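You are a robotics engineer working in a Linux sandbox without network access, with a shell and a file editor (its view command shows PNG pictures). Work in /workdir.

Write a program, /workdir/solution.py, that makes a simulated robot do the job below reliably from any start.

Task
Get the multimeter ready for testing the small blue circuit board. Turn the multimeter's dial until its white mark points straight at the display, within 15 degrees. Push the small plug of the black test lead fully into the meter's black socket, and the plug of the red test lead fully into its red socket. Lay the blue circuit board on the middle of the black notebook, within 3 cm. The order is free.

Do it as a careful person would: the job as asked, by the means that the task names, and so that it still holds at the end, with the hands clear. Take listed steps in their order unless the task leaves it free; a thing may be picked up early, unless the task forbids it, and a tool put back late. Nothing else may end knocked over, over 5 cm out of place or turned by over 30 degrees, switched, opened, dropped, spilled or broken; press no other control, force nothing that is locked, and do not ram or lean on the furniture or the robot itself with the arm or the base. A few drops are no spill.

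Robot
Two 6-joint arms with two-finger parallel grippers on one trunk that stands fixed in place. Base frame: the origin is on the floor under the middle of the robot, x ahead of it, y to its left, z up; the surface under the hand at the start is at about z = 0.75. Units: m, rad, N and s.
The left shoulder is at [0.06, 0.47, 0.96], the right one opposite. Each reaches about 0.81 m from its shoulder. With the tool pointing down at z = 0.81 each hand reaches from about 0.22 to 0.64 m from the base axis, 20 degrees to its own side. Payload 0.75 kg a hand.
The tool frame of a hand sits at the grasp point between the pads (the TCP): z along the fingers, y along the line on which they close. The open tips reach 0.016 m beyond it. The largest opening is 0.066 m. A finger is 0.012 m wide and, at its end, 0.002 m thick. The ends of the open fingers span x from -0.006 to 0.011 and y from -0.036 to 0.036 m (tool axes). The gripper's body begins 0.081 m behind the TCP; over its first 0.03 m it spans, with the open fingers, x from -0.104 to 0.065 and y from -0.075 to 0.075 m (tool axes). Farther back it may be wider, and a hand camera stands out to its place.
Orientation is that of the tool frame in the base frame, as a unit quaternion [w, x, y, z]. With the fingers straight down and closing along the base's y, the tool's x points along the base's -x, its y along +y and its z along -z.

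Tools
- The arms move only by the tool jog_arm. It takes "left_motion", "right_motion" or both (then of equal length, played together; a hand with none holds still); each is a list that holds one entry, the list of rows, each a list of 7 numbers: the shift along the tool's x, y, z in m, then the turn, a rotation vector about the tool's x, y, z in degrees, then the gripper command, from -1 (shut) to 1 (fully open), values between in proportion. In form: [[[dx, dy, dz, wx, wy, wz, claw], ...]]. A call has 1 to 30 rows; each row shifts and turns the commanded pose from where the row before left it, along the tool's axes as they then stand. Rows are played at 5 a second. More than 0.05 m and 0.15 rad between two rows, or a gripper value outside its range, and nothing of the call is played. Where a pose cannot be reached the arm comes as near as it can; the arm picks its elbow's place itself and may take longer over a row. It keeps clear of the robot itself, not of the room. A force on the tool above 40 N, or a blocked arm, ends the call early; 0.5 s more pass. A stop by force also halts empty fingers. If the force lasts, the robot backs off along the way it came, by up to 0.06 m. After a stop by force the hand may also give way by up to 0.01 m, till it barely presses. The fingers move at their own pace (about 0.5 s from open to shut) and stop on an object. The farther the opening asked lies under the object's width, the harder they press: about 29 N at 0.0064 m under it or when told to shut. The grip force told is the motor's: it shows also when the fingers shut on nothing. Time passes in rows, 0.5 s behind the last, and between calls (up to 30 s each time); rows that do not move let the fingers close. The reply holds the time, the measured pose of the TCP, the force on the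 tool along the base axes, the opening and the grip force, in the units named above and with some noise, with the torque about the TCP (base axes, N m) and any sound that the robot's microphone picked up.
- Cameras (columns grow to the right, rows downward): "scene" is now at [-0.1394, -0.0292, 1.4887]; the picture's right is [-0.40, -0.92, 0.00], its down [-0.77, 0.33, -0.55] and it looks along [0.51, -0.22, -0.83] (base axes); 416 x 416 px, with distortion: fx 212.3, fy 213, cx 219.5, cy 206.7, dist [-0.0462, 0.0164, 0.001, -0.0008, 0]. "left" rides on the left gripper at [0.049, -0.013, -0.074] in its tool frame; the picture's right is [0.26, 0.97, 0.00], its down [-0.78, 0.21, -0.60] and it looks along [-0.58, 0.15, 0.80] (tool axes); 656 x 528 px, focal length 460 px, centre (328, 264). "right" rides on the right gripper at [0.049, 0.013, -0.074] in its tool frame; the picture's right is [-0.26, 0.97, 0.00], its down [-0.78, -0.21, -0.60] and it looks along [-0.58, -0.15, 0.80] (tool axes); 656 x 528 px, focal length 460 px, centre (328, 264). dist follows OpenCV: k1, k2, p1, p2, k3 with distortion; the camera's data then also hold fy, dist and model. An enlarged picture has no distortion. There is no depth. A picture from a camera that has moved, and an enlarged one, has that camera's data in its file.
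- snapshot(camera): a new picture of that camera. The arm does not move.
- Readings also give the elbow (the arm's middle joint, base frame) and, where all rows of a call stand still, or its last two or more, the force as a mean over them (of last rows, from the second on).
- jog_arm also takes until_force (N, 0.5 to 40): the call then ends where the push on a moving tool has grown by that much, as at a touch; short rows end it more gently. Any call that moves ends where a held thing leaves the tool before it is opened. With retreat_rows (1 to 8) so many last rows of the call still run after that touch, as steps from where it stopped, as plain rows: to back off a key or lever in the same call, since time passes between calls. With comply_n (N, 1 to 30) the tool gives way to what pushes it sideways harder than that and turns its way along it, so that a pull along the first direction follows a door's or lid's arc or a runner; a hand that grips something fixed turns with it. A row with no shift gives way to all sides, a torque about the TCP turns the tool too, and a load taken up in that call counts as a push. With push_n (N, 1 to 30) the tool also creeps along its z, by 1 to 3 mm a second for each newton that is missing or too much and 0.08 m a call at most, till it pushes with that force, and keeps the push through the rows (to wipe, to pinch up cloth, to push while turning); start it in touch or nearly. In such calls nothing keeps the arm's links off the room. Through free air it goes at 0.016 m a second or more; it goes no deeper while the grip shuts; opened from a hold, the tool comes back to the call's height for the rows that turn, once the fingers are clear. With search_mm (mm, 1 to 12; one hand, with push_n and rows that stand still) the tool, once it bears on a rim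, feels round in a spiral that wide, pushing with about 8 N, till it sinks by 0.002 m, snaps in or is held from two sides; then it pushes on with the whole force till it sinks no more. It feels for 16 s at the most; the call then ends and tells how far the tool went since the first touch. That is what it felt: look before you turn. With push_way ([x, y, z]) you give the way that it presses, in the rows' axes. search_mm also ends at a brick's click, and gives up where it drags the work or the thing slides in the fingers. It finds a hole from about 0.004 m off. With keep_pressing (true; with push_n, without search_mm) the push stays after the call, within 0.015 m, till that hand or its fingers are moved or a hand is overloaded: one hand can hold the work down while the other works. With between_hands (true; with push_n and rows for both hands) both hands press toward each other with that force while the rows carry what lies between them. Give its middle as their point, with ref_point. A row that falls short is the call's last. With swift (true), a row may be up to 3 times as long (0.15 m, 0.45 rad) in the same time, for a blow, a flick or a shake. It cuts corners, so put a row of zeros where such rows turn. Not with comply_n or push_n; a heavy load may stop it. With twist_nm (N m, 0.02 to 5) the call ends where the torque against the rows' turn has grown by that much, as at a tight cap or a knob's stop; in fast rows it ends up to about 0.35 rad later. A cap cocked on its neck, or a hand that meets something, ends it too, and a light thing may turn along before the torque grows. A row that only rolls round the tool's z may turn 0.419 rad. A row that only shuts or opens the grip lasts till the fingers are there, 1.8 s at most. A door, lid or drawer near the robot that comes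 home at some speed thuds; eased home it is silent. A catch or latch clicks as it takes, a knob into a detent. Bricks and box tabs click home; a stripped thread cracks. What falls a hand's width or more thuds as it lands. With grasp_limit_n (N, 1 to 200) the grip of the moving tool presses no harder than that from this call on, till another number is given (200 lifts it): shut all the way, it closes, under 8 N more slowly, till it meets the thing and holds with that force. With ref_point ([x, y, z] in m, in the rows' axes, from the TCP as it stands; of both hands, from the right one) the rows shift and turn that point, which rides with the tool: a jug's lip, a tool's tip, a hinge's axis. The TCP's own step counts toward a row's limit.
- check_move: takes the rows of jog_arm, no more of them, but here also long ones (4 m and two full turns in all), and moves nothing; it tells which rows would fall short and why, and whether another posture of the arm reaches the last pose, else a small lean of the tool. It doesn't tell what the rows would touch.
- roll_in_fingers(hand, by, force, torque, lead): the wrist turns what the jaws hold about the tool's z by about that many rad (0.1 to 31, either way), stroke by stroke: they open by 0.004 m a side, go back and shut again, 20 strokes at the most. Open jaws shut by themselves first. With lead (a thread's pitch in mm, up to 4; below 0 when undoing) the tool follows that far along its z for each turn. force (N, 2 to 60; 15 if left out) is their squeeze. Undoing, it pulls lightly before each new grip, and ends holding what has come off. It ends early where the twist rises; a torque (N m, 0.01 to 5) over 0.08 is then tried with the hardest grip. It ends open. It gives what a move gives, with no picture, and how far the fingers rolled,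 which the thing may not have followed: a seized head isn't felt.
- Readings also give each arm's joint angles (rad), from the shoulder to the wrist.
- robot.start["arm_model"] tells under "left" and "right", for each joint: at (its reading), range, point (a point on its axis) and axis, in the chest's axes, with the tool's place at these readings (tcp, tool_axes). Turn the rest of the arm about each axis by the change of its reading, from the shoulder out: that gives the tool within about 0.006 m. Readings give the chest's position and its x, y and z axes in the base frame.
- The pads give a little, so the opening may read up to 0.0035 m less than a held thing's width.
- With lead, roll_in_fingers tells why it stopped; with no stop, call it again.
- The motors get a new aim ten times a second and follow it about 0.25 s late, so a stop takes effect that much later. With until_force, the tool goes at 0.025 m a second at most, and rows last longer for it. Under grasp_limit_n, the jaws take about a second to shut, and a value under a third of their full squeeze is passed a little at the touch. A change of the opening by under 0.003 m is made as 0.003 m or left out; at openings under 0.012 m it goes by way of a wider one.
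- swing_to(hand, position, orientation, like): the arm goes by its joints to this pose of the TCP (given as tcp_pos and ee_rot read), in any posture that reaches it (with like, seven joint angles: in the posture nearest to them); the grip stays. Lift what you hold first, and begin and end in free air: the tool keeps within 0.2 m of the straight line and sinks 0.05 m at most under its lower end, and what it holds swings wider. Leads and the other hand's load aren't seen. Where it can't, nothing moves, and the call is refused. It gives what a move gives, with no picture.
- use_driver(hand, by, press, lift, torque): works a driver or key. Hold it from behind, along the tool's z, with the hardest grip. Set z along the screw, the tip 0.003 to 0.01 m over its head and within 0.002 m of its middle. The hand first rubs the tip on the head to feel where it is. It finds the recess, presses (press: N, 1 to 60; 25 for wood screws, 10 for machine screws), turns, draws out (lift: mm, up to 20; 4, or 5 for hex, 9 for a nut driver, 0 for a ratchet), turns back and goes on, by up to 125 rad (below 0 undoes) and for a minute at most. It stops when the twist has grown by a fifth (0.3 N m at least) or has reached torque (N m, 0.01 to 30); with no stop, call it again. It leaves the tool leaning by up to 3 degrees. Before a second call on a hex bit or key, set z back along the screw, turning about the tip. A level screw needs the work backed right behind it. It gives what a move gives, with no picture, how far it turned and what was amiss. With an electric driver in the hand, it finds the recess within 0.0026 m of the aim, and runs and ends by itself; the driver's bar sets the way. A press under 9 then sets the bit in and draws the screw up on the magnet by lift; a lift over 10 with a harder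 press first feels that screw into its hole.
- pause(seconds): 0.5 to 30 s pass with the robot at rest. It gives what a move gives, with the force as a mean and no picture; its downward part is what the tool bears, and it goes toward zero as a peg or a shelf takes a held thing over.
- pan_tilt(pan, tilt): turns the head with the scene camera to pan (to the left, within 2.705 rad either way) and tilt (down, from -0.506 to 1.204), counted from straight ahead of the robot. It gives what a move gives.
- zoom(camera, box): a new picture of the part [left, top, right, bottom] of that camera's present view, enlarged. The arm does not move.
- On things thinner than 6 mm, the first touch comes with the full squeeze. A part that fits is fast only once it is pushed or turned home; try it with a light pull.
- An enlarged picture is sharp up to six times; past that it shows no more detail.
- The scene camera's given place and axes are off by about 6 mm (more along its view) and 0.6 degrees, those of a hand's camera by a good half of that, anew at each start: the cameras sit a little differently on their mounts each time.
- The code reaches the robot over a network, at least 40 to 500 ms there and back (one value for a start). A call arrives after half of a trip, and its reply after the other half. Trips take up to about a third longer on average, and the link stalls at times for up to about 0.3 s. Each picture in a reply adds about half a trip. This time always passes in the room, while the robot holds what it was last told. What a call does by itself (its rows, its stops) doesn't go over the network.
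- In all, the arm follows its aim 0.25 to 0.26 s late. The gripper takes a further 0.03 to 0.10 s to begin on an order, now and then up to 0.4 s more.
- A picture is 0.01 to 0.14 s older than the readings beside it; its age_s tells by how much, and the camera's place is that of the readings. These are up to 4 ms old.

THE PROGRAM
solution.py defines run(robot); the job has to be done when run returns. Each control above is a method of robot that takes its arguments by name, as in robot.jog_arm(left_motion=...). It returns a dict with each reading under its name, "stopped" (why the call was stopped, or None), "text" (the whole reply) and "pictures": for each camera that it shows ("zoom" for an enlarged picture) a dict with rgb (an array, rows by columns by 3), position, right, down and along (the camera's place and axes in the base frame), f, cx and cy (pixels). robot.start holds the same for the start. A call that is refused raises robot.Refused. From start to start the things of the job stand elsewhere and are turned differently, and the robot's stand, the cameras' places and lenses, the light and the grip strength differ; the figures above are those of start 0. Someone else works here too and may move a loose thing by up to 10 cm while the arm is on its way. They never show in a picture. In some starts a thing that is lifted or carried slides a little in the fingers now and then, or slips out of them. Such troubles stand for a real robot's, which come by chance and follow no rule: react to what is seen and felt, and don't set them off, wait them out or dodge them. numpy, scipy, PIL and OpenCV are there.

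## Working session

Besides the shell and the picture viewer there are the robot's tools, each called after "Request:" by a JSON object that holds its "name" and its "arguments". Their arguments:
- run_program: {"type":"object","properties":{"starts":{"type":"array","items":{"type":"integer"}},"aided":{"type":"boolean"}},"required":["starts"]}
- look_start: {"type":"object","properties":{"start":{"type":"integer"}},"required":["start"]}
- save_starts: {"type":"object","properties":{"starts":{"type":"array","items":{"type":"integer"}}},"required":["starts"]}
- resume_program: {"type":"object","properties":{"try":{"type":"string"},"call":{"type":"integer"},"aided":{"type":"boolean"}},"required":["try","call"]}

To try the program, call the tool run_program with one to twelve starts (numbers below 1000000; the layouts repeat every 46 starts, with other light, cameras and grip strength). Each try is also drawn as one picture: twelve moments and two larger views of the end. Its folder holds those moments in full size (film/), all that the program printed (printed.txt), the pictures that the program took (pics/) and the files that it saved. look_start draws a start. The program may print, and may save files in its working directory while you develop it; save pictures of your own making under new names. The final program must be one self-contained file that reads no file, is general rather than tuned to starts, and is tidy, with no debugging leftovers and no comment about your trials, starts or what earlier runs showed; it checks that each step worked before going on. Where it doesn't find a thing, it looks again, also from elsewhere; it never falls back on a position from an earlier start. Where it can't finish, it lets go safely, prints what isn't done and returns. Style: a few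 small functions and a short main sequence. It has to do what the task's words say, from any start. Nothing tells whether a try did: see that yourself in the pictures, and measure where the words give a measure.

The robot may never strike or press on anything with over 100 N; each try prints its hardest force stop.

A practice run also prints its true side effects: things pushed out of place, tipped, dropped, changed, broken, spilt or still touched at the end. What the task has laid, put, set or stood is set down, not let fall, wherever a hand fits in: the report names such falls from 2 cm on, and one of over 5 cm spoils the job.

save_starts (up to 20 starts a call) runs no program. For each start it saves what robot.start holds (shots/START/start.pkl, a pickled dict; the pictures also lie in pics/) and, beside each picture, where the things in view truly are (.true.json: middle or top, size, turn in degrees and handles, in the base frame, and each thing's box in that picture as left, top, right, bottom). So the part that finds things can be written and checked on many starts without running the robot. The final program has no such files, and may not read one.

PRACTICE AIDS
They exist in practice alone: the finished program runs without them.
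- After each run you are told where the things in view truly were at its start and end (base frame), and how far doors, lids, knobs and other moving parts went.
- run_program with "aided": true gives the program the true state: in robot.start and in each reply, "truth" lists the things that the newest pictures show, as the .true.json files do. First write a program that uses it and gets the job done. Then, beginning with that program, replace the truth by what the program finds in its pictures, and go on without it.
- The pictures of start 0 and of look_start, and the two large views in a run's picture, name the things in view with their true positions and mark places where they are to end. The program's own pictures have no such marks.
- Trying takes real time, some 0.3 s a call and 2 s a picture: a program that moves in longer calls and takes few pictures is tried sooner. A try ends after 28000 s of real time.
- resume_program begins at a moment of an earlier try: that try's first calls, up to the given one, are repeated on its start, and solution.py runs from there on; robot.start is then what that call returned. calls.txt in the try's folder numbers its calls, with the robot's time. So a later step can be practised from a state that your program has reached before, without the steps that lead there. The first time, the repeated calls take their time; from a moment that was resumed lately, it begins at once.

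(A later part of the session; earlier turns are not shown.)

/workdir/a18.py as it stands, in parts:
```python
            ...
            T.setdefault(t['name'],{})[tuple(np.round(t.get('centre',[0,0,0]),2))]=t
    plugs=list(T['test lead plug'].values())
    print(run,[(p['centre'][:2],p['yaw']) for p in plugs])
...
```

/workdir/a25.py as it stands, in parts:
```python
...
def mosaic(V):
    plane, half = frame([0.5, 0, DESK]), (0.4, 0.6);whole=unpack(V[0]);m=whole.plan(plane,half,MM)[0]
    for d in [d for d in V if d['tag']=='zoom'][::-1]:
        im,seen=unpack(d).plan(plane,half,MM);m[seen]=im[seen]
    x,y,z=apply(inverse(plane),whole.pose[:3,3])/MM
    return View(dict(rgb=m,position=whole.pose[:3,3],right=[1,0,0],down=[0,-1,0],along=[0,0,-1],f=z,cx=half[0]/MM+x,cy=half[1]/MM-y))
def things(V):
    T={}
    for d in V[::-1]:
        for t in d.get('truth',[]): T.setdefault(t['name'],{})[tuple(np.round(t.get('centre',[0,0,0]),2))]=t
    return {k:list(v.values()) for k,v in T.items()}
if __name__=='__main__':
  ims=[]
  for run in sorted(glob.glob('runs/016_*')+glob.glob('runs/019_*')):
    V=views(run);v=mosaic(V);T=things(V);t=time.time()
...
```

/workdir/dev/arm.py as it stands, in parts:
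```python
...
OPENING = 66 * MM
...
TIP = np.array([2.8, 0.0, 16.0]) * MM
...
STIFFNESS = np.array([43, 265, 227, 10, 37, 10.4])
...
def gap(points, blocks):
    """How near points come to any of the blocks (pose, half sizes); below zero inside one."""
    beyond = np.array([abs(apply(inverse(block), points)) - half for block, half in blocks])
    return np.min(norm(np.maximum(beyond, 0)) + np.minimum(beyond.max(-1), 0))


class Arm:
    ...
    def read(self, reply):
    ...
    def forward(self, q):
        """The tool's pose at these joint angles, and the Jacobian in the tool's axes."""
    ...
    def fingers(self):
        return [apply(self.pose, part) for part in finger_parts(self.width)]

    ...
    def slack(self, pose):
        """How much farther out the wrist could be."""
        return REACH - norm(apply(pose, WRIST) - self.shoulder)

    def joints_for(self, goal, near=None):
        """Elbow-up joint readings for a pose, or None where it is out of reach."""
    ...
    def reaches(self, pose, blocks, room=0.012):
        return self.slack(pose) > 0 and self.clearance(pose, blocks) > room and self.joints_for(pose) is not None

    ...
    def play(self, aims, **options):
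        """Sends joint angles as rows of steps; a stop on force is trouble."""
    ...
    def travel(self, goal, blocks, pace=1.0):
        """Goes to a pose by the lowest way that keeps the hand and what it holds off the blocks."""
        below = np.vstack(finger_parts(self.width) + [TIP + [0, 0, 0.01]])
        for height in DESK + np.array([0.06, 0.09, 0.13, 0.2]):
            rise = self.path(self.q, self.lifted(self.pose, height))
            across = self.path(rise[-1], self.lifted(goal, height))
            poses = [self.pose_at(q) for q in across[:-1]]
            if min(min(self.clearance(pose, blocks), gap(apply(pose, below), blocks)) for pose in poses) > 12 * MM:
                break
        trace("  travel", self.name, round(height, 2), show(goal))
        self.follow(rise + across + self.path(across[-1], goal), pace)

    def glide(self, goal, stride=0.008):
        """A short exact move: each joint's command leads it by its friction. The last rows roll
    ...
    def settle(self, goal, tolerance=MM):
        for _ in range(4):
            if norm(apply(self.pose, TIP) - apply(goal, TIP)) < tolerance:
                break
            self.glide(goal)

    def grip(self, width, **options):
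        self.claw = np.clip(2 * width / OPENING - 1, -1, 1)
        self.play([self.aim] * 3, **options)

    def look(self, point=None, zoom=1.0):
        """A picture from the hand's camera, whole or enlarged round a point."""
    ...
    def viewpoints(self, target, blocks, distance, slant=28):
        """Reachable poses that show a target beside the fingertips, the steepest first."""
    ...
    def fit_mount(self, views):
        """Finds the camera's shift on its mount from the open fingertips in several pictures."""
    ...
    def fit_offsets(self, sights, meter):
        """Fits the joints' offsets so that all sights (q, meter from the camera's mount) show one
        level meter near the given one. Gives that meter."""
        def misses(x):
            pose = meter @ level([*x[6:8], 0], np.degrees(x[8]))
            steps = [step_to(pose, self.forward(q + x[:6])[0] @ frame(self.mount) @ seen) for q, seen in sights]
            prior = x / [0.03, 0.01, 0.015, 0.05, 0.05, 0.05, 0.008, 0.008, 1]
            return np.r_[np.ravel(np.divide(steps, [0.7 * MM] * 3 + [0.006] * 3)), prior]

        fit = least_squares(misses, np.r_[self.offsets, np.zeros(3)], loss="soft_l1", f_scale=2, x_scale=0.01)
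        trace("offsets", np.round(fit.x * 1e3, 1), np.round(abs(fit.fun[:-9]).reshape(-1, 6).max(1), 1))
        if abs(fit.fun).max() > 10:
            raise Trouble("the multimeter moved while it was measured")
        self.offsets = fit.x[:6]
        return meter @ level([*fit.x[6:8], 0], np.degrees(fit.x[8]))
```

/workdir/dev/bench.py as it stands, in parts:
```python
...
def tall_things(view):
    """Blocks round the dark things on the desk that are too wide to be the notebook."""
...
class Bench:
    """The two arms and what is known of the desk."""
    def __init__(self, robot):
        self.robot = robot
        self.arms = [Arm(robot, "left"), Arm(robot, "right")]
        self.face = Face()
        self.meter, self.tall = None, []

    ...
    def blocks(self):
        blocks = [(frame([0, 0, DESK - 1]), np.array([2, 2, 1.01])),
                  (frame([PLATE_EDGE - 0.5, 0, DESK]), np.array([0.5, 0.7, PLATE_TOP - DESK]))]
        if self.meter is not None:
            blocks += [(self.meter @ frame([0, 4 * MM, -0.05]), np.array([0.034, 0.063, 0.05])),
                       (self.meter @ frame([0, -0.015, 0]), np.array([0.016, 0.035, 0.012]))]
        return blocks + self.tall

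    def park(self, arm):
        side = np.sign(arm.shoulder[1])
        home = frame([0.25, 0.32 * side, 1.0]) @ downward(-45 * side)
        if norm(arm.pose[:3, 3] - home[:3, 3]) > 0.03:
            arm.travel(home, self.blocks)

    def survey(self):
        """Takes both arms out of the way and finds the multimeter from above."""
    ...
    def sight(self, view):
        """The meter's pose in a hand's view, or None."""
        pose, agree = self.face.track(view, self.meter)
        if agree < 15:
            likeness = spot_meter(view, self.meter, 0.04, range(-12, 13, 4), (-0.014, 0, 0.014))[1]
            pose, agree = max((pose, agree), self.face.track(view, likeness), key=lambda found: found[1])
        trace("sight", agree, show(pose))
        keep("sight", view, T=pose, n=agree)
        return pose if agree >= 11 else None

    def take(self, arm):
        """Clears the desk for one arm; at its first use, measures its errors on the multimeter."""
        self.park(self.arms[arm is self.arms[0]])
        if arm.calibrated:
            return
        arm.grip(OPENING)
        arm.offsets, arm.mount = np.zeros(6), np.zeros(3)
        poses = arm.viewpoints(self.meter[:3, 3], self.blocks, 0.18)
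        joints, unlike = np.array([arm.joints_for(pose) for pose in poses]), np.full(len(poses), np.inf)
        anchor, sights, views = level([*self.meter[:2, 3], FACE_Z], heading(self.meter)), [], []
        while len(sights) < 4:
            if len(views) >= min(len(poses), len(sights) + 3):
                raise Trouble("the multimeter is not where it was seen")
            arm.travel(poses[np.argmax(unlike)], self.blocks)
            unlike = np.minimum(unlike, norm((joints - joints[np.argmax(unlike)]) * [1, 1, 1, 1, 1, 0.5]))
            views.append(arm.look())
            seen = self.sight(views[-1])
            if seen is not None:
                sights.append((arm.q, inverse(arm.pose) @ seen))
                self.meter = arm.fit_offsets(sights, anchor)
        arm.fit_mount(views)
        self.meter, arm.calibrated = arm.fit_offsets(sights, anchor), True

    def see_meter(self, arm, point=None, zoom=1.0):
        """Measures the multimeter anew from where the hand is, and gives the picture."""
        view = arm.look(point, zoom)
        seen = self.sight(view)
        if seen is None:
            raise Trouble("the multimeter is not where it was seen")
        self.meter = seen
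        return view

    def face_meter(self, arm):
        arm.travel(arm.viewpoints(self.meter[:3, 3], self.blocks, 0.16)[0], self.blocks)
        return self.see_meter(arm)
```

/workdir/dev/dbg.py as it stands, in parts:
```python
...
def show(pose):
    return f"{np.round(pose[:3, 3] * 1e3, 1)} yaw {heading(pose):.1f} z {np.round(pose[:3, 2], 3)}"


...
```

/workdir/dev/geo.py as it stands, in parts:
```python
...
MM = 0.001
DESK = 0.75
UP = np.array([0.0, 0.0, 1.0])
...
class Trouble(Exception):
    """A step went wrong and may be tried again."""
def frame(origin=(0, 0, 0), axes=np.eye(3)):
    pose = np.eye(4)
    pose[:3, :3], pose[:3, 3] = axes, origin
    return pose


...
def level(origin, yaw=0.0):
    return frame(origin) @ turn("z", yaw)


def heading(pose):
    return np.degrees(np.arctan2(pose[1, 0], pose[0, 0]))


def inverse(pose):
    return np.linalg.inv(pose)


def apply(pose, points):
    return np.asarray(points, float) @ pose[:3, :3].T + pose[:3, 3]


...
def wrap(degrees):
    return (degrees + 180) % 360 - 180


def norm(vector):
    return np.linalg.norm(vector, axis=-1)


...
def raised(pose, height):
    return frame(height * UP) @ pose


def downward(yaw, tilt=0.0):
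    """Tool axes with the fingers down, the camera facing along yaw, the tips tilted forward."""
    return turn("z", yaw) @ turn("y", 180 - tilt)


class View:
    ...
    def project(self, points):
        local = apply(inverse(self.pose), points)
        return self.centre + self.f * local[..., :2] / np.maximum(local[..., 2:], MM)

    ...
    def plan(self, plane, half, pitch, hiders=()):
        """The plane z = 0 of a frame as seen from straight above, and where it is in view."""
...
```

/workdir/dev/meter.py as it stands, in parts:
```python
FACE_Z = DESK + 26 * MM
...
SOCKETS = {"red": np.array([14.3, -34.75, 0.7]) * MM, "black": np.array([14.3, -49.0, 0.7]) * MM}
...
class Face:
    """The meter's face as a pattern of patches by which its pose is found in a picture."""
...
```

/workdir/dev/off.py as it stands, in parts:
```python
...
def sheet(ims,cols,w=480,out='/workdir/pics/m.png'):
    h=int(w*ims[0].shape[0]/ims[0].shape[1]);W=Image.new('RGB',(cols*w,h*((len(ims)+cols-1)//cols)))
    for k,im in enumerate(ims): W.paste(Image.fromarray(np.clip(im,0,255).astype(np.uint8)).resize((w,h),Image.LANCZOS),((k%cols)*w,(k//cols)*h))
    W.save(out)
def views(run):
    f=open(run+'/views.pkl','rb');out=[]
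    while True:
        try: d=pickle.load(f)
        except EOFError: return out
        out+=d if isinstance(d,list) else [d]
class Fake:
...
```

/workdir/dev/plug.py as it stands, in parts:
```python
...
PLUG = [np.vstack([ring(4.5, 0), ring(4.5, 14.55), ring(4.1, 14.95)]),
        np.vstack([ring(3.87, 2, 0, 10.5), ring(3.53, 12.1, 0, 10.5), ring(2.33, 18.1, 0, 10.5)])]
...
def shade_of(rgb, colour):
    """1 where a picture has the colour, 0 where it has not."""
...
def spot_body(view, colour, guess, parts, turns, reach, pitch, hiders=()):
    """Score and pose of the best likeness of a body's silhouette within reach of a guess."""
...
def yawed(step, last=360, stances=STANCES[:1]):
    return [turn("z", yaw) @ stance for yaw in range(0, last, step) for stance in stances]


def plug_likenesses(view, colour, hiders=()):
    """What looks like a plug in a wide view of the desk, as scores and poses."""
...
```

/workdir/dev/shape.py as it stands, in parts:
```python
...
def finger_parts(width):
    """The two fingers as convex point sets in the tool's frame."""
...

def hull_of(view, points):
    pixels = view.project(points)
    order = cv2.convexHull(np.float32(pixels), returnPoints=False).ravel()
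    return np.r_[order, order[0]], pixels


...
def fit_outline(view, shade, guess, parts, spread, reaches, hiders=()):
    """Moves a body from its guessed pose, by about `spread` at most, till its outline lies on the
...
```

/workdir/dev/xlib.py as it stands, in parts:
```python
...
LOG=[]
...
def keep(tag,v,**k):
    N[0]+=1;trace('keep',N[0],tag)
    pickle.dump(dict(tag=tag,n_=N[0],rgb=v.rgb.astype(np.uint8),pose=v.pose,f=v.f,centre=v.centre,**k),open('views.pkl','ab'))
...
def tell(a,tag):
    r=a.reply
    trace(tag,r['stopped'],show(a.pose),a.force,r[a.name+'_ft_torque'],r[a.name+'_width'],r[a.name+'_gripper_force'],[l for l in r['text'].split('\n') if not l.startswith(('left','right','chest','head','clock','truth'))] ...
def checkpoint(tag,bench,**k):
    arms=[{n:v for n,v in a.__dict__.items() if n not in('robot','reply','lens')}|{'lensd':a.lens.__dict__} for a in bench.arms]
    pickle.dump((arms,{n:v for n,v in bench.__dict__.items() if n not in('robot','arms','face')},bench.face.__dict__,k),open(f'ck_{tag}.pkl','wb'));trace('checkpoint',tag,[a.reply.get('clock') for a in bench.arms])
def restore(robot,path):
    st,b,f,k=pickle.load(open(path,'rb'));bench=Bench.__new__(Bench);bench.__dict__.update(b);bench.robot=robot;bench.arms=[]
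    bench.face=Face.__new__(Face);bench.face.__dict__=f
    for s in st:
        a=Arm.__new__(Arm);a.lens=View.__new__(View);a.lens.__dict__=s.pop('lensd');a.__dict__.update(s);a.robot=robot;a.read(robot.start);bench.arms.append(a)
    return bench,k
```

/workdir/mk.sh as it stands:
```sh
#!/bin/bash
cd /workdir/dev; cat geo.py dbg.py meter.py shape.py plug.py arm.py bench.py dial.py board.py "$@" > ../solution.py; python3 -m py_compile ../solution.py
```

```bash
cd /workdir && cat dev/e8.py; grep -n "def press" -A14 dev/*.py | head -40; cat runs/012_start1/printed.txt 2>/dev/null | head -30; python3 - <<'E'
exec(open('a25.py').read().split("if __name__")[0])
ims=[]
for run in sorted(glob.glob('runs/016_*')+glob.glob('runs/019_*'),key=lambda r:int(r.split('start')[1])):
    V=views(run);v=mosaic(V);T=things(V)
    print(run,T['multimeter'][0]['centre'],T['multimeter'][0]['yaw'],[(p['centre'][:2],p['yaw']) for p in T['test lead plug']],[(p['centre'][:2],p['yaw']) for p in T.get('test probe',[])])
    im=np.rot90(v.rgb[220:980,40:480]).copy()
    cv2.putText(im,run[4:],(5,25),0,0.8,(0,255,0),2)
    ims.append(im)
sheet(ims,3,660)
E
```

```text
def run(robot):
    arms=[Arm(robot,'left'),Arm(robot,'right')];a=arms[0]
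    for b in arms: park(b)
    a.travel(frame([0.38,0.05,0.85])@downward(-50,20))
    q0=a.joints_for(a.command);base=a.command@inverse(a.forward(q0)[0])
    L=[]
    def go(dq,rows=1,tag=''):
        a.play([base@a.forward(q0+dq)[0]]*rows);L.append((tag,a.reply['clock'],dq.copy(),a.q-q0,a.told,a.command,a.force,a.reply['left_ft_torque']))
    dq=np.zeros(6)
    for k in range(6): go(dq,1,'rest')
    st=np.array([1,4,2,1.5,1.5,1.5])*1e-3
    for n,s in ((14,1),(24,-1),(20,1)):
        for k in range(n): dq+=s*st;go(dq,1,'stair')
        for k in range(3): go(dq,5,'rest')
    pickle.dump(L,open('log.pkl','wb'))
start 26 meter [408.6  48.1 776.8] plug [0.2 0.4 2.7] [ 14.1 -17.2  -6.1] []
  creep [-0.5 -0.2 -0.2] -> [0.  0.3 0.1] change [ 0.8 -0.3 -0.4] did [ 2  0  0 -2  0 -2] lead [  3.1 -33.5   5.2  -1.   -6.9  -1.6]
at 0 0 3 26 meter [408.8  48.3 777.1] plug [-0.6 -0.2  2.8] [ 9.3 -9.7 -6.1] []
  creep [ 0.1  3.6 -0.2] -> [ 0.2  0.9 -1. ] change [-5.   3.9 -8. ] did [-3  5 -7  0  0 -2] lead [-5.2 13.2 -8.7 -1.5 -5.9  1.8]
  creep [ 0.2  0.9 -1. ] -> [ 1.5 -1.4  0.2] change [-1.6 -1.9  0.4] did [-2  1 -8  2  0  4] lead [ -4.1 -33.7  -2.   -3.6  -5.4  -0.5]
at 3 0 3 24 meter [412.1  46.6 776.7] plug [0.3 0.  3.9] [-2.   1.4 -9.1] []
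  creep [ 0.2 -0.3  0.9] -> [ 0.5 -1.7 -0.5] change [ 0.3  1.9 -0.5] did [-2  6 -6  2 -1 -4] lead [ -3.   15.1 -10.3  -4.5   3.    3.2]
  creep [ 0.5 -1.7 -0.5] -> [ 0.6  0.4 -0.3] change [ 1.5 -4.3  6.8] did [ 5 -4  4 -7  1  9] lead [ -0.1 -32.1   7.1   4.    0.2  -7.7]
at 0 0 3 24 meter [412.1  45.7 776.8] plug [-0.2  0.3  2.9] [ 17.1 -16.1  -6.6] []
  creep [-0.9  0.2 -1.9] -> [-1.3  1.5 -1.8] change [ 0.3 -4.1  0.8] did [0 0 2 0 6 2] lead [  0.  -36.8   9.5   1.6  -6.7  -7.2]
  creep [-1.3  1.5 -1.8] -> [1.1 1.1 1.7] change [-1.1 -1.7 -3.6] did [ 0 -7 -2  5  0 -6] lead [ -3.7 -32.5  -7.5  -2.6  -8.   -2.1]
  creep [1.1 1.1 1.7] -> [ 1.8 -1.8 -1.3] change [-2.2  5.  -3.1] did [ -1  14 -16  -2   0   0] lead [-4.9 10.8 -5.6 -0.5 -2.  -1.5]
at 0 0 5 25 meter [411.   46.4 776.7] plug [ 3.2 -2.8  4.3] [-14.7  16.4   2. ] []
  creep [ 2.4 -0.2 -1.5] -> [-0.7 -1.1 -0.9] change [-2.6 -7.4 10.9] did [-6 -5  9  2  0 -5] lead [ -1.6 -34.6   6.1  -4.7  -1.6   5.4]
  creep [-0.7 -1.1 -0.9] -> [-1.2 -0.4 -0.5] change [ 2.  -3.   2.5] did [0 0 2 0 1 0] lead [  5.1 -35.3   5.   -4.5  -2.4   3.8]
at 3 0 5 26 meter [410.9  46.3 776.7] plug [3.5 1.2 4.2] [10.4 -9.6 -7.5] []
  creep [-1.4 -3.5 -0.5] -> [0.7 0.9 0.6] change [ 6.  -4.2  5.6] did [ 7 -9  8  0 -1  0] lead [  2.7 -31.2   0.7  -1.7  -0.2   2.8]
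  creep [0.7 0.9 0.6] -> [ 0.5 -0.4 -1.5] change [-1.7  2.1 -1.4] did [  0  11 -12  -2   7   5] lead [-3.8  6.   5.  -1.3 -8.4  0.3]
at 0 0 5 25 meter [411.2  45.5 776.9] plug [ 0.2 -0.   3.6] [-15.   14.8   3.1] []
  creep [-1.  -0.2 -3.3] -> [ 0.2  0.  -2.7] change [ 0.7 -8.4  4.7] did [ 2 -2  0 -5 -4  4] lead [  1.5 -35.3   4.5   1.4  -1.1  -3. ]
  creep [ 0.2  0.  -2.7] -> [ 1.9 -0.1  0.4] change [-0.8 -8.   6.5] did [ 2 -7  2  0  2  0] lead [ -4.9 -36.7  10.1   2.3  -2.8  -4.7]
  creep [ 1.9 -0.1  0.4] -> [-1.4  0.8  0.5] change [-1.8 -1.3  5. ] did [-4 -3 10  3  0 -7] lead [ -4.  -32.5   2.1   1.   -1.7   0.6]
at 0 0 7 28 meter [411.2  45.1 776.9] plug [-0.8  1.9  7.1] [ 15.9 -19.3  -4.8] []
  creep [-1.8  3.8  0.6] -> [-1.1  1.5 -2.1] change [ -3.1   8.9 -15.9] did [ -1  10 -12   0  -2   2] lead [ -5.8  14.2 -15.2   0.8   4.3   1. ]
  creep [-1.1  1.5 -2.1] -> [ 1.7 -1.6  0.6] change [-1.2 -2.7 -2.4] did [ -2   2 -15   0   7   1] lead [ -4.4 -36.8   0.2  -0.4  -6.2  -1.6]
at 3 0 7 24 meter [412.3  45.3 776.7] plug [ 3.1 -1.9  8.1] [-1.6  0.7 -9.1] []
  creep [ 2.1 -3.1  0.5] -> [ 2.6 -0.2  1. ] change [ 2.  -5.3 13. ] did [ 3 -7 12  2 -5  0] lead [  1.  -32.6   1.3  -0.8   2.1  -0.4]
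  creep [ 2.6 -0.2  1. ] -> [-0.6  0.4  0.2] change [-2.2 -0.5  6. ] did [-1 -2  8  2  0 -7] lead [ -2.1 -30.3  -1.3  -4.6   4.1   5.5]
at 0 0 7 25 meter [412.   45.3 776.8] plug [-0.1  0.7  6.9] [ 15.5 -15.9  -5.8] []
  creep [-2.1  5.2 -4.6] -> [-1.6  1.8 -1.3] change [-5.6 -3.8 -9.3] did [-6 -2 -8 -4  7  6] lead [ -4.5 -35.4  -1.6  -1.2  -6.1   1.1]
runs/019_start0 [0.353, -0.048, 0.763] -95.0 [([0.332, -0.259], 128.0), ([0.207, 0.025], -1.0)] [([0.292, -0.26], -90.0), ([0.348, 0.19], -90.0)]
runs/016_start1 [0.417, 0.069, 0.763] 4.0 [([0.3, 0.027], 80.0), ([0.38, -0.029], -94.0)] [([0.341, -0.21], -90.0), ([0.403, 0.24], -89.0)]
runs/019_start2 [0.37, -0.05, 0.763] -90.0 [([0.367, -0.221], -66.0), ([0.228, 0.06], 132.0)] [([0.288, -0.31], -90.0), ([0.352, 0.14], -90.0)]
runs/019_start3 [0.276, -0.019, 0.763] 95.0 [([0.408, -0.117], 94.0), ([0.222, 0.096], -93.0)] [([0.292, -0.26], -89.0), ([0.348, 0.19], -90.0)]
runs/019_start4 [0.297, 0.042, 0.763] -83.0 [([0.408, -0.195], 59.0), ([0.445, 0.1], -105.0)] [([0.342, -0.26], -90.0), ([0.402, 0.19], -89.0)]
runs/019_start5 [0.416, -0.017, 0.763] -20.0 [([0.361, -0.161], 60.0), ([0.284, 0.18], 28.0)] [([0.342, -0.26], -90.0), ([0.398, 0.19], -90.0)]
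runs/016_start6 [0.308, 0.132, 0.763] -29.0 [([0.222, -0.068], 130.0), ([0.278, 0.249], -154.0)] [([0.291, -0.16], -90.0), ([0.352, 0.29], -90.0)]
runs/019_start7 [0.36, -0.011, 0.763] 96.0 [([0.27, 0.026], 11.0), ([0.277, 0.172], 91.0)] [([0.292, -0.21], -89.0), ([0.35, 0.24], -90.0)]
runs/019_start8 [0.348, 0.067, 0.763] 82.0 [([0.384, -0.009], 13.0), ([0.246, 0.084], -26.0)] [([0.342, -0.16], -89.0), ([0.398, 0.29], -90.0)]
runs/019_start9 [0.385, 0.041, 0.763] 168.0 [([0.315, -0.106], -32.0), ([0.241, 0.051], -122.0)] [([0.292, -0.21], -90.0), ([0.348, 0.24], -90.0)]
runs/019_start10 [0.459, -0.049, 0.763] 90.0 [([0.323, 0.019], -52.0), ([0.291, 0.132], 49.0)] [([0.342, -0.26], -89.0), ([0.398, 0.19], -90.0)]
runs/019_start11 [0.348, 0.103, 0.763] 76.0 [([0.282, -0.001], -164.0), ([0.261, 0.197], -79.0)] [([0.292, -0.21], -89.0), ([0.35, 0.24], -90.0)]
runs/019_start12 [0.442, -0.007, 0.763] -1.0 [([0.391, -0.122], 53.0), ([0.297, 0.095], 104.0)] [([0.342, -0.26], -90.0), ([0.402, 0.19], -90.0)]
runs/019_start13 [0.416, -0.002, 0.763] 12.0 [([0.231, -0.06], -158.0), ([0.34, 0.117], -165.0)] [([0.34, -0.21], -90.0), ([0.398, 0.24], -90.0)]
```

View /workdir/pics/m.png

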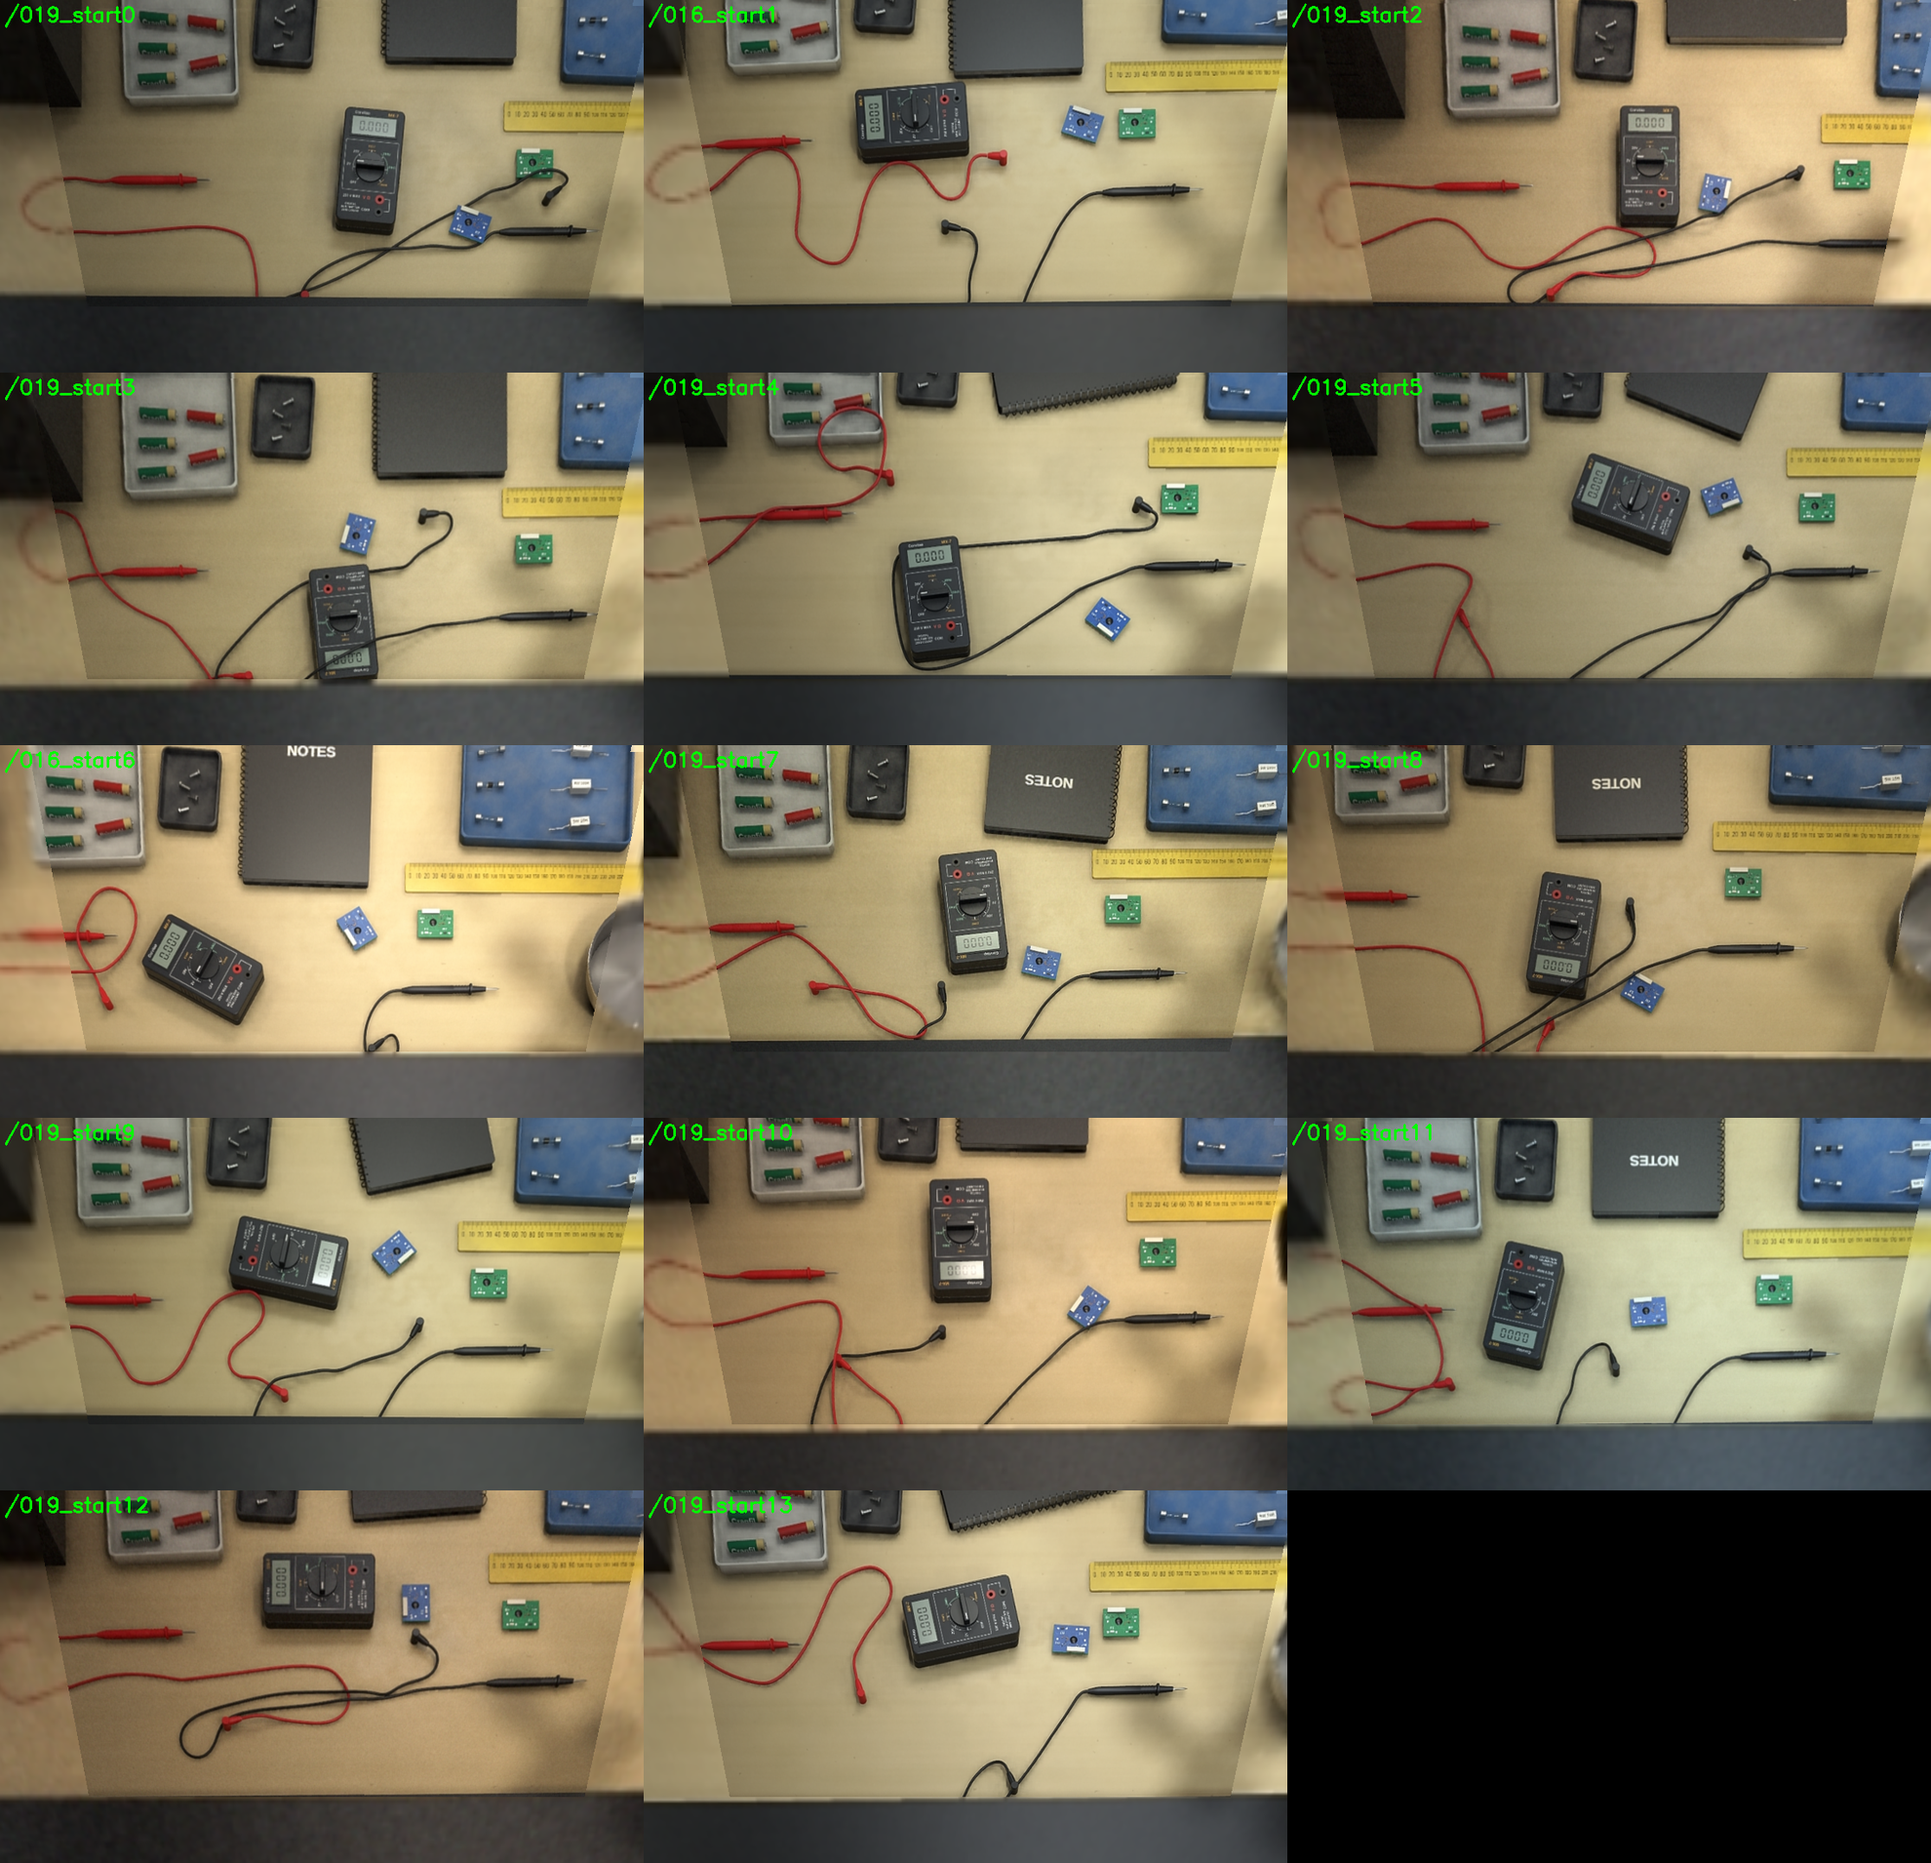

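```bash
cd /workdir && python3 - <<'E'
import re
s=open('dev/arm.py').read()
s=s.replace('''        if abs(fit.fun).max() > 10:
            raise Trouble("the multimeter moved while it was measured")
        self.offsets = fit.x[:6]
        return meter @ level([*fit.x[6:8], 0], np.degrees(fit.x[8]))''','''        self.offsets = fit.x[:6]
        return meter @ level([*fit.x[6:8], 0], np.degrees(fit.x[8])), abs(fit.fun).max()''')
s=s.replace('''    def grip(self, width, **options):''','''    def press(self, point, force, rest):
        """Adds to the joints' rest command what makes a point of the tool push with a force."""
        pose, jacobian = self.forward(self.q)
        force = force @ pose[:3, :3]
        self.play([rest + np.r_[force, np.cross(point, force)] @ jacobian / STIFFNESS] * 2)

    def grip(self, width, **options):''')
s=s.replace('''below = np.vstack(finger_parts(self.width) + [TIP + [0, 0, 0.01]])''','''below = np.vstack([finger_edges(self.width), TIP + [0, 0, 0.01]])''')
open('dev/arm.py','w').write(s)
s=open('dev/bench.py').read()
s=s.replace('''                self.meter = arm.fit_offsets(sights, anchor)
        arm.fit_mount(views)
        self.meter, arm.calibrated = arm.fit_offsets(sights, anchor), True
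''','''                self.meter = arm.fit_offsets(sights, anchor)[0]
        arm.fit_mount(views)
        self.meter, worst = arm.fit_offsets(sights, anchor)
        if worst > 10:
            raise Trouble("the sights of the multimeter do not agree")
        arm.calibrated = True
''')
s=s.replace("self.meter, self.tall = None, []","self.meter, self.tall, self.seated = None, [], {}")
open('dev/bench.py','w').write(s)
s=open('dev/shape.py').read()
s=s.replace('''def hull_of(''','''def finger_edges(width):
    """Points along the fingers' edges, from their tips to the gripper's body."""
    shares = np.r_[0:0.3:6j, 0.5:2.1:6j][:, None, None]
    return np.vstack([*np.vstack([part[:4] + shares * (part[4:] - part[:4]) for part in finger_parts(width)])])


def hull_of(''')
open('dev/shape.py','w').write(s)
E
cat > dev/lead.py <<'E'


PLUG_OPENING = 24 * MM
AWAY = {"red": 90, "black": -90}


def plug_grips(bench, plug):
    """Costs, arms and tool poses in the plug's frame for taking it across its lead."""
    for arm, flip, tilt in product(bench.arms, (180, 0), (12, 22, 2, -10, 32, -22)):
        grip = frame([0, 0, 7 * MM]) @ downward(flip, tilt) @ frame(-TIP)
        pose = plug @ grip
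        room = gap(apply(pose, finger_edges(PLUG_OPENING)), bench.blocks[1:])
        if room > 2 * MM and arm.reaches(pose, bench.blocks) and arm.reaches(raised(pose, 0.03), bench.blocks):
            yield abs(tilt - 12) / 40 + max(1 - room / 0.01, 0) + max(1 - arm.slack(pose) / 0.03, 0) / 2, arm, grip


def room_beside(other, place, grip):
    """How near the fingers come to the other plug, all in the meter's frame."""
    tips = apply(place @ grip, np.vstack([finger_edges(width) for width in (8 * MM, 14 * MM)]))
    tips = tips[tips[:, 2] < 17 * MM]
    spine = apply(other, np.linspace([0, 0, 0], [18 * MM, 0, 0], 7))
    return norm((tips[:, None] - spine)[..., :2]).min() - 4.5 * MM


def socket_places(bench, arm, colour, plug, grip):
    """Costs and poses in the meter's frame for the plug in its socket; best where its lead runs
    back the way it came and clear of the other socket."""
    trail = apply(plug, [0.06, 0, 0]) - apply(bench.meter, SOCKETS[colour])
    wanted = wrap(np.degrees(np.arctan2(trail[1], trail[0])) - heading(plug))
    start = arm.joints_for(plug @ grip)
    for swing in range(-90, 91, 15):
        place = level(SOCKETS[colour], AWAY[colour] + swing)
        pose = bench.meter @ place @ grip
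        room = min([room_beside(other, place, grip) for other in bench.seated.values()], default=1)
        if room > MM and arm.reaches(pose, bench.blocks) and arm.reaches(raised(pose, 0.025), bench.blocks):
            change = np.degrees(arm.joints_for(pose) - start) * arm.sense
            turned = change[0] - change[5]
            turned += wrap(heading(bench.meter @ place) - heading(plug) - turned)
            tight = max(1 - room / (4 * MM), 0) + max(1 - arm.slack(pose) / 0.03, 0) / 2
            yield ((turned - wanted) / 120) ** 2 + (swing / 150) ** 2 + tight, place, turned - wanted
E
cat > a30.py <<'E'
exec(open('a25.py').read().split("if __name__")[0]);exec(open('dev/lead.py').read())
trace=lambda *a:None
for run in sorted(glob.glob('runs/016_*')+glob.glob('runs/019_*'),key=lambda r:int(r.split('start')[1])):
    V=views(run);v=mosaic(V);T=things(V);b=Bench(Fake(int(run.split('start')[1])))
    m=T['multimeter'][0];b.meter=level([*m['centre'][:2],FACE_Z],m['yaw'])@frame([0,-0.004,0]);b.tall=tall_things(v)
    P={}
    for p in T['test lead plug']:
        x,y=np.int32(v.project([*p['centre'][:2],DESK+0.008]));r=shade_of(v.rgb,'red')[y-15:y+15,x-15:x+15].mean()
        P[r+1e-6*len(P)]=level([*p['centre'][:2],DESK],p['yaw']+180)@frame([-0.006,0,0])
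    k=sorted(P);P={'black':P[k[0]],'red':P[k[1]]}
    for colour in sorted(SOCKETS,key=lambda c:-norm(apply(b.meter,SOCKETS[c])[:2])):
        t=time.time();G=list(plug_grips(b,P[colour]))
        L=[(c+c2,arm,grip,place,d) for c,arm,grip in G for c2,place,d in socket_places(b,arm,colour,P[colour],grip)]
        if not L: print(run,colour,len(G),'NONE',[(g[1].name) for g in G]);continue
        c,arm,grip,place,d=min(L,key=lambda e:e[0]);b.seated[colour]=place
        print(run[9:],colour,len(G),len(L),round(c,2),arm.name,'flip',round(heading(grip)+180),'tilt',round(np.degrees(np.arcsin(-grip[2,0]*-1))),'swing',round(wrap(heading(place)-AWAY[colour])),'twist',round(d),'slack',round(arm.slack(P[colour]@grip),3),round(arm.slack(b.meter@place@grip),3),round(time.time()-t,1))
E
python3 a30.py
```

```text
start0 red 8 70 0.67 right flip 360 tilt -12 swing 90 twist -67 slack 0.058 0.143 1.3
start0 black 11 19 0.64 right flip 180 tilt -12 swing 15 twist -95 slack 0.244 0.138 0.6
start1 black 18 106 0.33 left flip 360 tilt -12 swing -15 twist 62 slack 0.123 0.027 2.0
start1 red 13 23 0.51 left flip 180 tilt -12 swing 15 twist -78 slack 0.026 0.051 0.7
start2 red 10 73 0.52 left flip 180 tilt -12 swing 90 twist -39 slack 0.112 0.027 1.2
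start2 black 12 22 0.57 right flip 180 tilt -12 swing 15 twist -90 slack 0.184 0.138 0.7
start3 black 13 125 0.13 right flip 360 tilt -12 swing -45 twist 24 slack 0.061 0.039 1.7
start3 red 2 14 1.28 left flip 180 tilt -2 swing 0 twist 65 slack 0.181 0.055 0.2
start4 red 9 82 0.02 left flip 180 tilt -12 swing 15 twist -11 slack 0.072 0.095 1.0
start4 black 11 32 0.64 right flip 180 tilt -12 swing 15 twist -95 slack 0.18 0.091 0.7
start5 red 7 4 2.98 left flip 180 tilt 22 swing -90 twist -150 slack 0.199 0.018 0.3
start5 black 10 22 0.01 right flip 180 tilt -12 swing 0 twist 10 slack 0.193 0.096 0.6
start6 red 6 72 0.01 left flip 180 tilt -12 swing 15 twist -6 slack 0.266 0.167 1.3
start6 black 4 14 0.26 right flip 180 tilt -22 swing 15 twist -3 slack 0.185 0.07 0.2
start7 black 6 41 1.65 left flip 180 tilt -2 swing 90 twist -82 slack 0.098 0.013 0.8
start7 red 13 33 0.17 left flip 180 tilt -12 swing 0 twist 49 slack 0.191 0.036 0.9
start8 black 14 77 0.48 left flip 180 tilt -12 swing -75 twist 44 slack 0.024 0.03 1.6
start8 red 10 7 0.34 left flip 360 tilt -2 swing 0 twist 1 slack 0.153 0.072 0.4
start9 black 10 29 1.13 left flip 180 tilt -22 swing 90 twist -69 slack 0.019 0.155 0.7
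start9 red 9 22 0.51 left flip 180 tilt -12 swing 0 twist 86 slack 0.153 0.059 0.6
start10 black 15 16 1.0 right flip 360 tilt -22 swing 75 twist -82 slack 0.063 0.027 0.6
runs/019_start10 red 7 NONE ['left', 'left', 'left', 'left', 'left', 'left', 'left']
start11 black 13 82 0.6 left flip 360 tilt -2 swing -75 twist 38 slack 0.071 0.09 1.4
start11 red 6 11 0.32 left flip 180 tilt -2 swing 0 twist 32 slack 0.25 0.103 0.3
start12 black 7 62 0.05 right flip 180 tilt -12 swing -30 twist 12 slack 0.146 0.06 1.1
start12 red 15 10 0.65 left flip 180 tilt -32 swing 15 twist -45 slack 0.044 0.041 0.4
start13 black 10 53 1.16 right flip 360 tilt 22 swing -60 twist 46 slack 0.088 0.106 1.1
start13 red 12 14 0.27 left flip 180 tilt -22 swing 15 twist 12 slack 0.106 0.034 0.5
```

```bash
cd /workdir && python3 - <<'E'
s=open('dev/lead.py').read()
s=s.replace('''+ (swing / 150) ** 2 + tight, place, turned - wanted''','''+ (swing / 150) ** 2 + tight, place''').replace("if room > MM and","if room > 0 and")
s+='''

def plug_guesses(bench, colour):
    """Where the plug may be: as seen from the head, then from the hands along the desk's near edge."""
    for y in (None, 0.08, -0.08, 0.24, -0.24):
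        if y is None:
            likenesses = plug_likenesses(bench.survey(), colour)
        else:
            arm = bench.face(np.array([0.25, y, DESK]), 0.26)
            likenesses = plug_likenesses(arm.look(), colour, arm.fingers)
        for score, plug in sorted(likenesses, key=lambda entry: -entry[0])[:3]:
            trace("guess", y, round(score, 2), show(plug))
            if score > 0.5:
                yield plug


def see_plug(arm, colour, guess, reach, zoom):
    """The pose of a plug on the desk near a guess, or None."""
    view = arm.look(apply(guess, [4 * MM, 0, 8 * MM]), zoom)
    score, plug = spot_body(view, colour, level([*guess[:2, 3], DESK]), PLUG, yawed(10), reach, 0.5 * MM, arm.fingers)
    plug, fits = fit_outline(view, shade_of(view.rgb, colour), plug, PLUG, [0.003, 0.003, 0.001, 0.05, 0.05, 0.2],
                             np.array([2, 1.2, 0.7, 0.5]) * MM, arm.fingers)
    trace("see plug", colour, round(score, 2), round(fits, 2), show(plug))
    keep("plug", view, P=plug, tool=arm.pose, width=arm.width, colour=colour)
    return plug if score > 0.55 and fits > 0.4 else None


def see_held(arm, colour, held):
    """The plug's pose in the fingers, from a guess."""
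    if not 6 * MM < arm.width < 11 * MM:
        raise Trouble(f"the {colour} plug is not in the fingers")
    view = arm.look(apply(arm.pose @ held, [2 * MM, 0, 6 * MM]), 3.5)
    plug, fits = fit_outline(view, shade_of(view.rgb, colour), arm.pose @ held, PLUG, [0.002, 0.001, 0.001, 0.02, 0.1, 0.1],
                             np.array([2, 1.2, 0.7, 0.5]) * MM, arm.fingers)
    trace("see held", colour, round(fits, 2), show(inverse(arm.pose) @ plug), arm.width)
    keep("held", view, P=plug, tool=arm.pose, width=arm.width, colour=colour, guess=arm.pose @ held)
    return inverse(arm.pose) @ plug


def find_plug(bench, colour):
    tried = [np.zeros(3)]
    for guess in plug_guesses(bench, colour):
        if norm(tried - guess[:3, 3]).min() > 0.02:
            tried.append(guess[:3, 3])
            plug = see_plug(bench.face(guess[:3, 3], 0.15), colour, guess, 0.025, 2.2)
            if plug is not None:
                return plug
    raise Trouble(f"the {colour} plug was not found")


def pick_plug(bench, arm, colour, plug, grip):
    """Takes the plug and lifts it; gives its pose in the fingers."""
    bench.take(arm)
    arm.travel(raised(plug @ grip, 0.03), bench.blocks)
    arm.grip(PLUG_OPENING)
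    for height, reach, zoom in [(0.012, 0.018, 2.2), (0, 0.004, 3.2)]:
        plug = see_plug(arm, colour, plug, reach, zoom)
        if plug is None:
            raise Trouble(f"the {colour} plug is not where it was seen")
        arm.settle(raised(level(plug[:3, 3], heading(plug)) @ grip, height), 1.3 * MM)
    held = inverse(arm.pose) @ plug
    held[1, 3] = 0
    arm.grip(0)
    tell(arm, "plug shut")
    arm.glide(raised(arm.pose, 0.035))
    return see_held(arm, colour, held)


def seat_plug(bench, arm, colour, place, held):
    """Brings the held plug over its socket and pushes till it snaps in."""
    def over(height):
        return bench.meter @ raised(place, height) @ inverse(held)

    def miss():
        return apply(inverse(bench.meter @ frame(place[:3, 3])) @ arm.pose, held[:3, 3])

    arm.travel(over(0.025), bench.blocks, 0.7)
    bench.see_meter(arm)
    for attempt in range(4):
        arm.glide(over(0.009))
        bench.see_meter(arm)
        measured = see_held(arm, colour, held)
        held = measured if colour == "red" else held
        arm.settle(over(0.007), 0.8 * MM)
        arm.glide(over(0.0025))
        trace("before push", np.round(miss() * 1e3, 1))
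        rest = arm.aim
        for force in (6, 12, 18, 25, 32):
            arm.press(held[:3, 3], -force * UP, rest)
            tell(arm, f"press {force} {np.round(miss() * 1e3, 1)}")
            if "snap" in arm.reply["text"] or miss()[2] < -2 * MM:
                break
        snapped = "snap" in arm.reply["text"]
        arm.play([arm.q + arm.leads.mean(0)])
        bench.see_meter(arm)
        measured = see_held(arm, colour, held)
        trace("RESULT", colour, arm.name, attempt, snapped, force, np.round(miss() * 1e3, 1), np.round(apply(inverse(bench.meter @ frame(place[:3, 3])) @ arm.pose, measured[:3, 3]) * 1e3, 1))
        if snapped:
            arm.grip(14 * MM)
            arm.glide(raised(arm.pose, 0.025))
            arm.grip(OPENING)
            bench.seated[colour] = place
            return
        arm.glide(raised(arm.pose, 0.007))
    raise Trouble(f"the {colour} plug does not go in")


def plug_in(bench, colour):
    plug = find_plug(bench, colour)
    upright = level(plug[:3, 3], heading(plug))
    plans = [(cost + more, arm, grip, place) for cost, arm, grip in plug_grips(bench, upright)
             for more, place in socket_places(bench, arm, colour, upright, grip)]
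    if not plans:
        raise Trouble(f"no arm can bring the {colour} plug to its socket")
    cost, arm, grip, place = min(plans, key=lambda plan: plan[0])
    trace("PLAN", colour, round(cost, 2), arm.name, "flip", round(heading(grip) + 180) % 360, "tilt", round(-np.degrees(np.arcsin(grip[2, 0]))), "swing", round(wrap(heading(place) - AWAY[colour])))
    seat_plug(bench, arm, colour, place, pick_plug(bench, arm, colour, upright, grip))
    bench.face_meter(arm)
    keep("seated", arm.look(apply(bench.meter, [0.0143, -0.042, 0.008]), 2.5), T=bench.meter)
'''
open('dev/lead.py','w').write(s)
s=open('dev/bench.py').read()
s=s.replace('''    def see_meter(self''','''    def face(self, point, distance):
        """Brings the nearer hand's camera over a point, and gives that arm."""
        for arm in sorted(self.arms, key=lambda arm: norm(arm.shoulder - point)):
            if arm.viewpoints(point, self.blocks, distance):
                self.take(arm)
                arm.travel(arm.viewpoints(point, self.blocks, distance)[0], self.blocks)
                return arm
        raise Trouble("a place is out of both cameras' reach")

    def see_meter(self''')
s=s.replace("self.face = Face()","self.pattern = Face()").replace("self.face.track","self.pattern.track")
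s=s.replace('''        return blocks + self.tall''','''        blocks += [(self.meter @ place @ frame([7 * MM, 0, 0]), np.array([12, 5, 15]) * MM) for place in self.seated.values()]
        return blocks + self.tall''')
open('dev/bench.py','w').write(s)
s=open('dev/xlib.py').read()
s=s.replace("'arms','face')},bench.face.__dict__","'arms','pattern')},bench.pattern.__dict__").replace("bench.face=Face.__new__(Face);bench.face.__dict__=f","bench.pattern=Face.__new__(Face);bench.pattern.__dict__=f")
open('dev/xlib.py','w').write(s)
E
sed -i 's/dial.py board.py/dial.py board.py lead.py/' mk.sh
cat > dev/e15.py <<'E'

def run(robot):
    bench=Bench(robot)
    try:
        bench.survey()
        for colour in sorted(SOCKETS,key=lambda c:-norm(apply(bench.meter,SOCKETS[c])[:2])): plug_in(bench,colour)
        for a in bench.arms: bench.park(a)
    except Trouble as t: print('TROUBLE',t)
    print('\n'.join(l for l in LOG if l.startswith(('PLAN','RESULT')))[:2500])
E
./mk.sh xlib.py e15.py; cat vw.py
```

```text
exec(''.join(open(f'dev/{n}.py').read() for n in ('geo','off')))
# vw.py RUN tags|numbers cols width
ims=[]
for run in sys.argv[1].split(','):
  for d in views(run):
    if d['tag'] in sys.argv[2].split(',') or str(d.get('n_')) in sys.argv[2].split(',') or sys.argv[2]=='all':
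        im=cv2.resize(d['rgb'],(656,528));cv2.putText(im,f"{run[-7:]} {d.get('n_')} {d['tag']}",(5,25),0,0.9,(0,255,255),2);ims.append(im)
sheet(ims,int(sys.argv[3]),int(sys.argv[4]))
```

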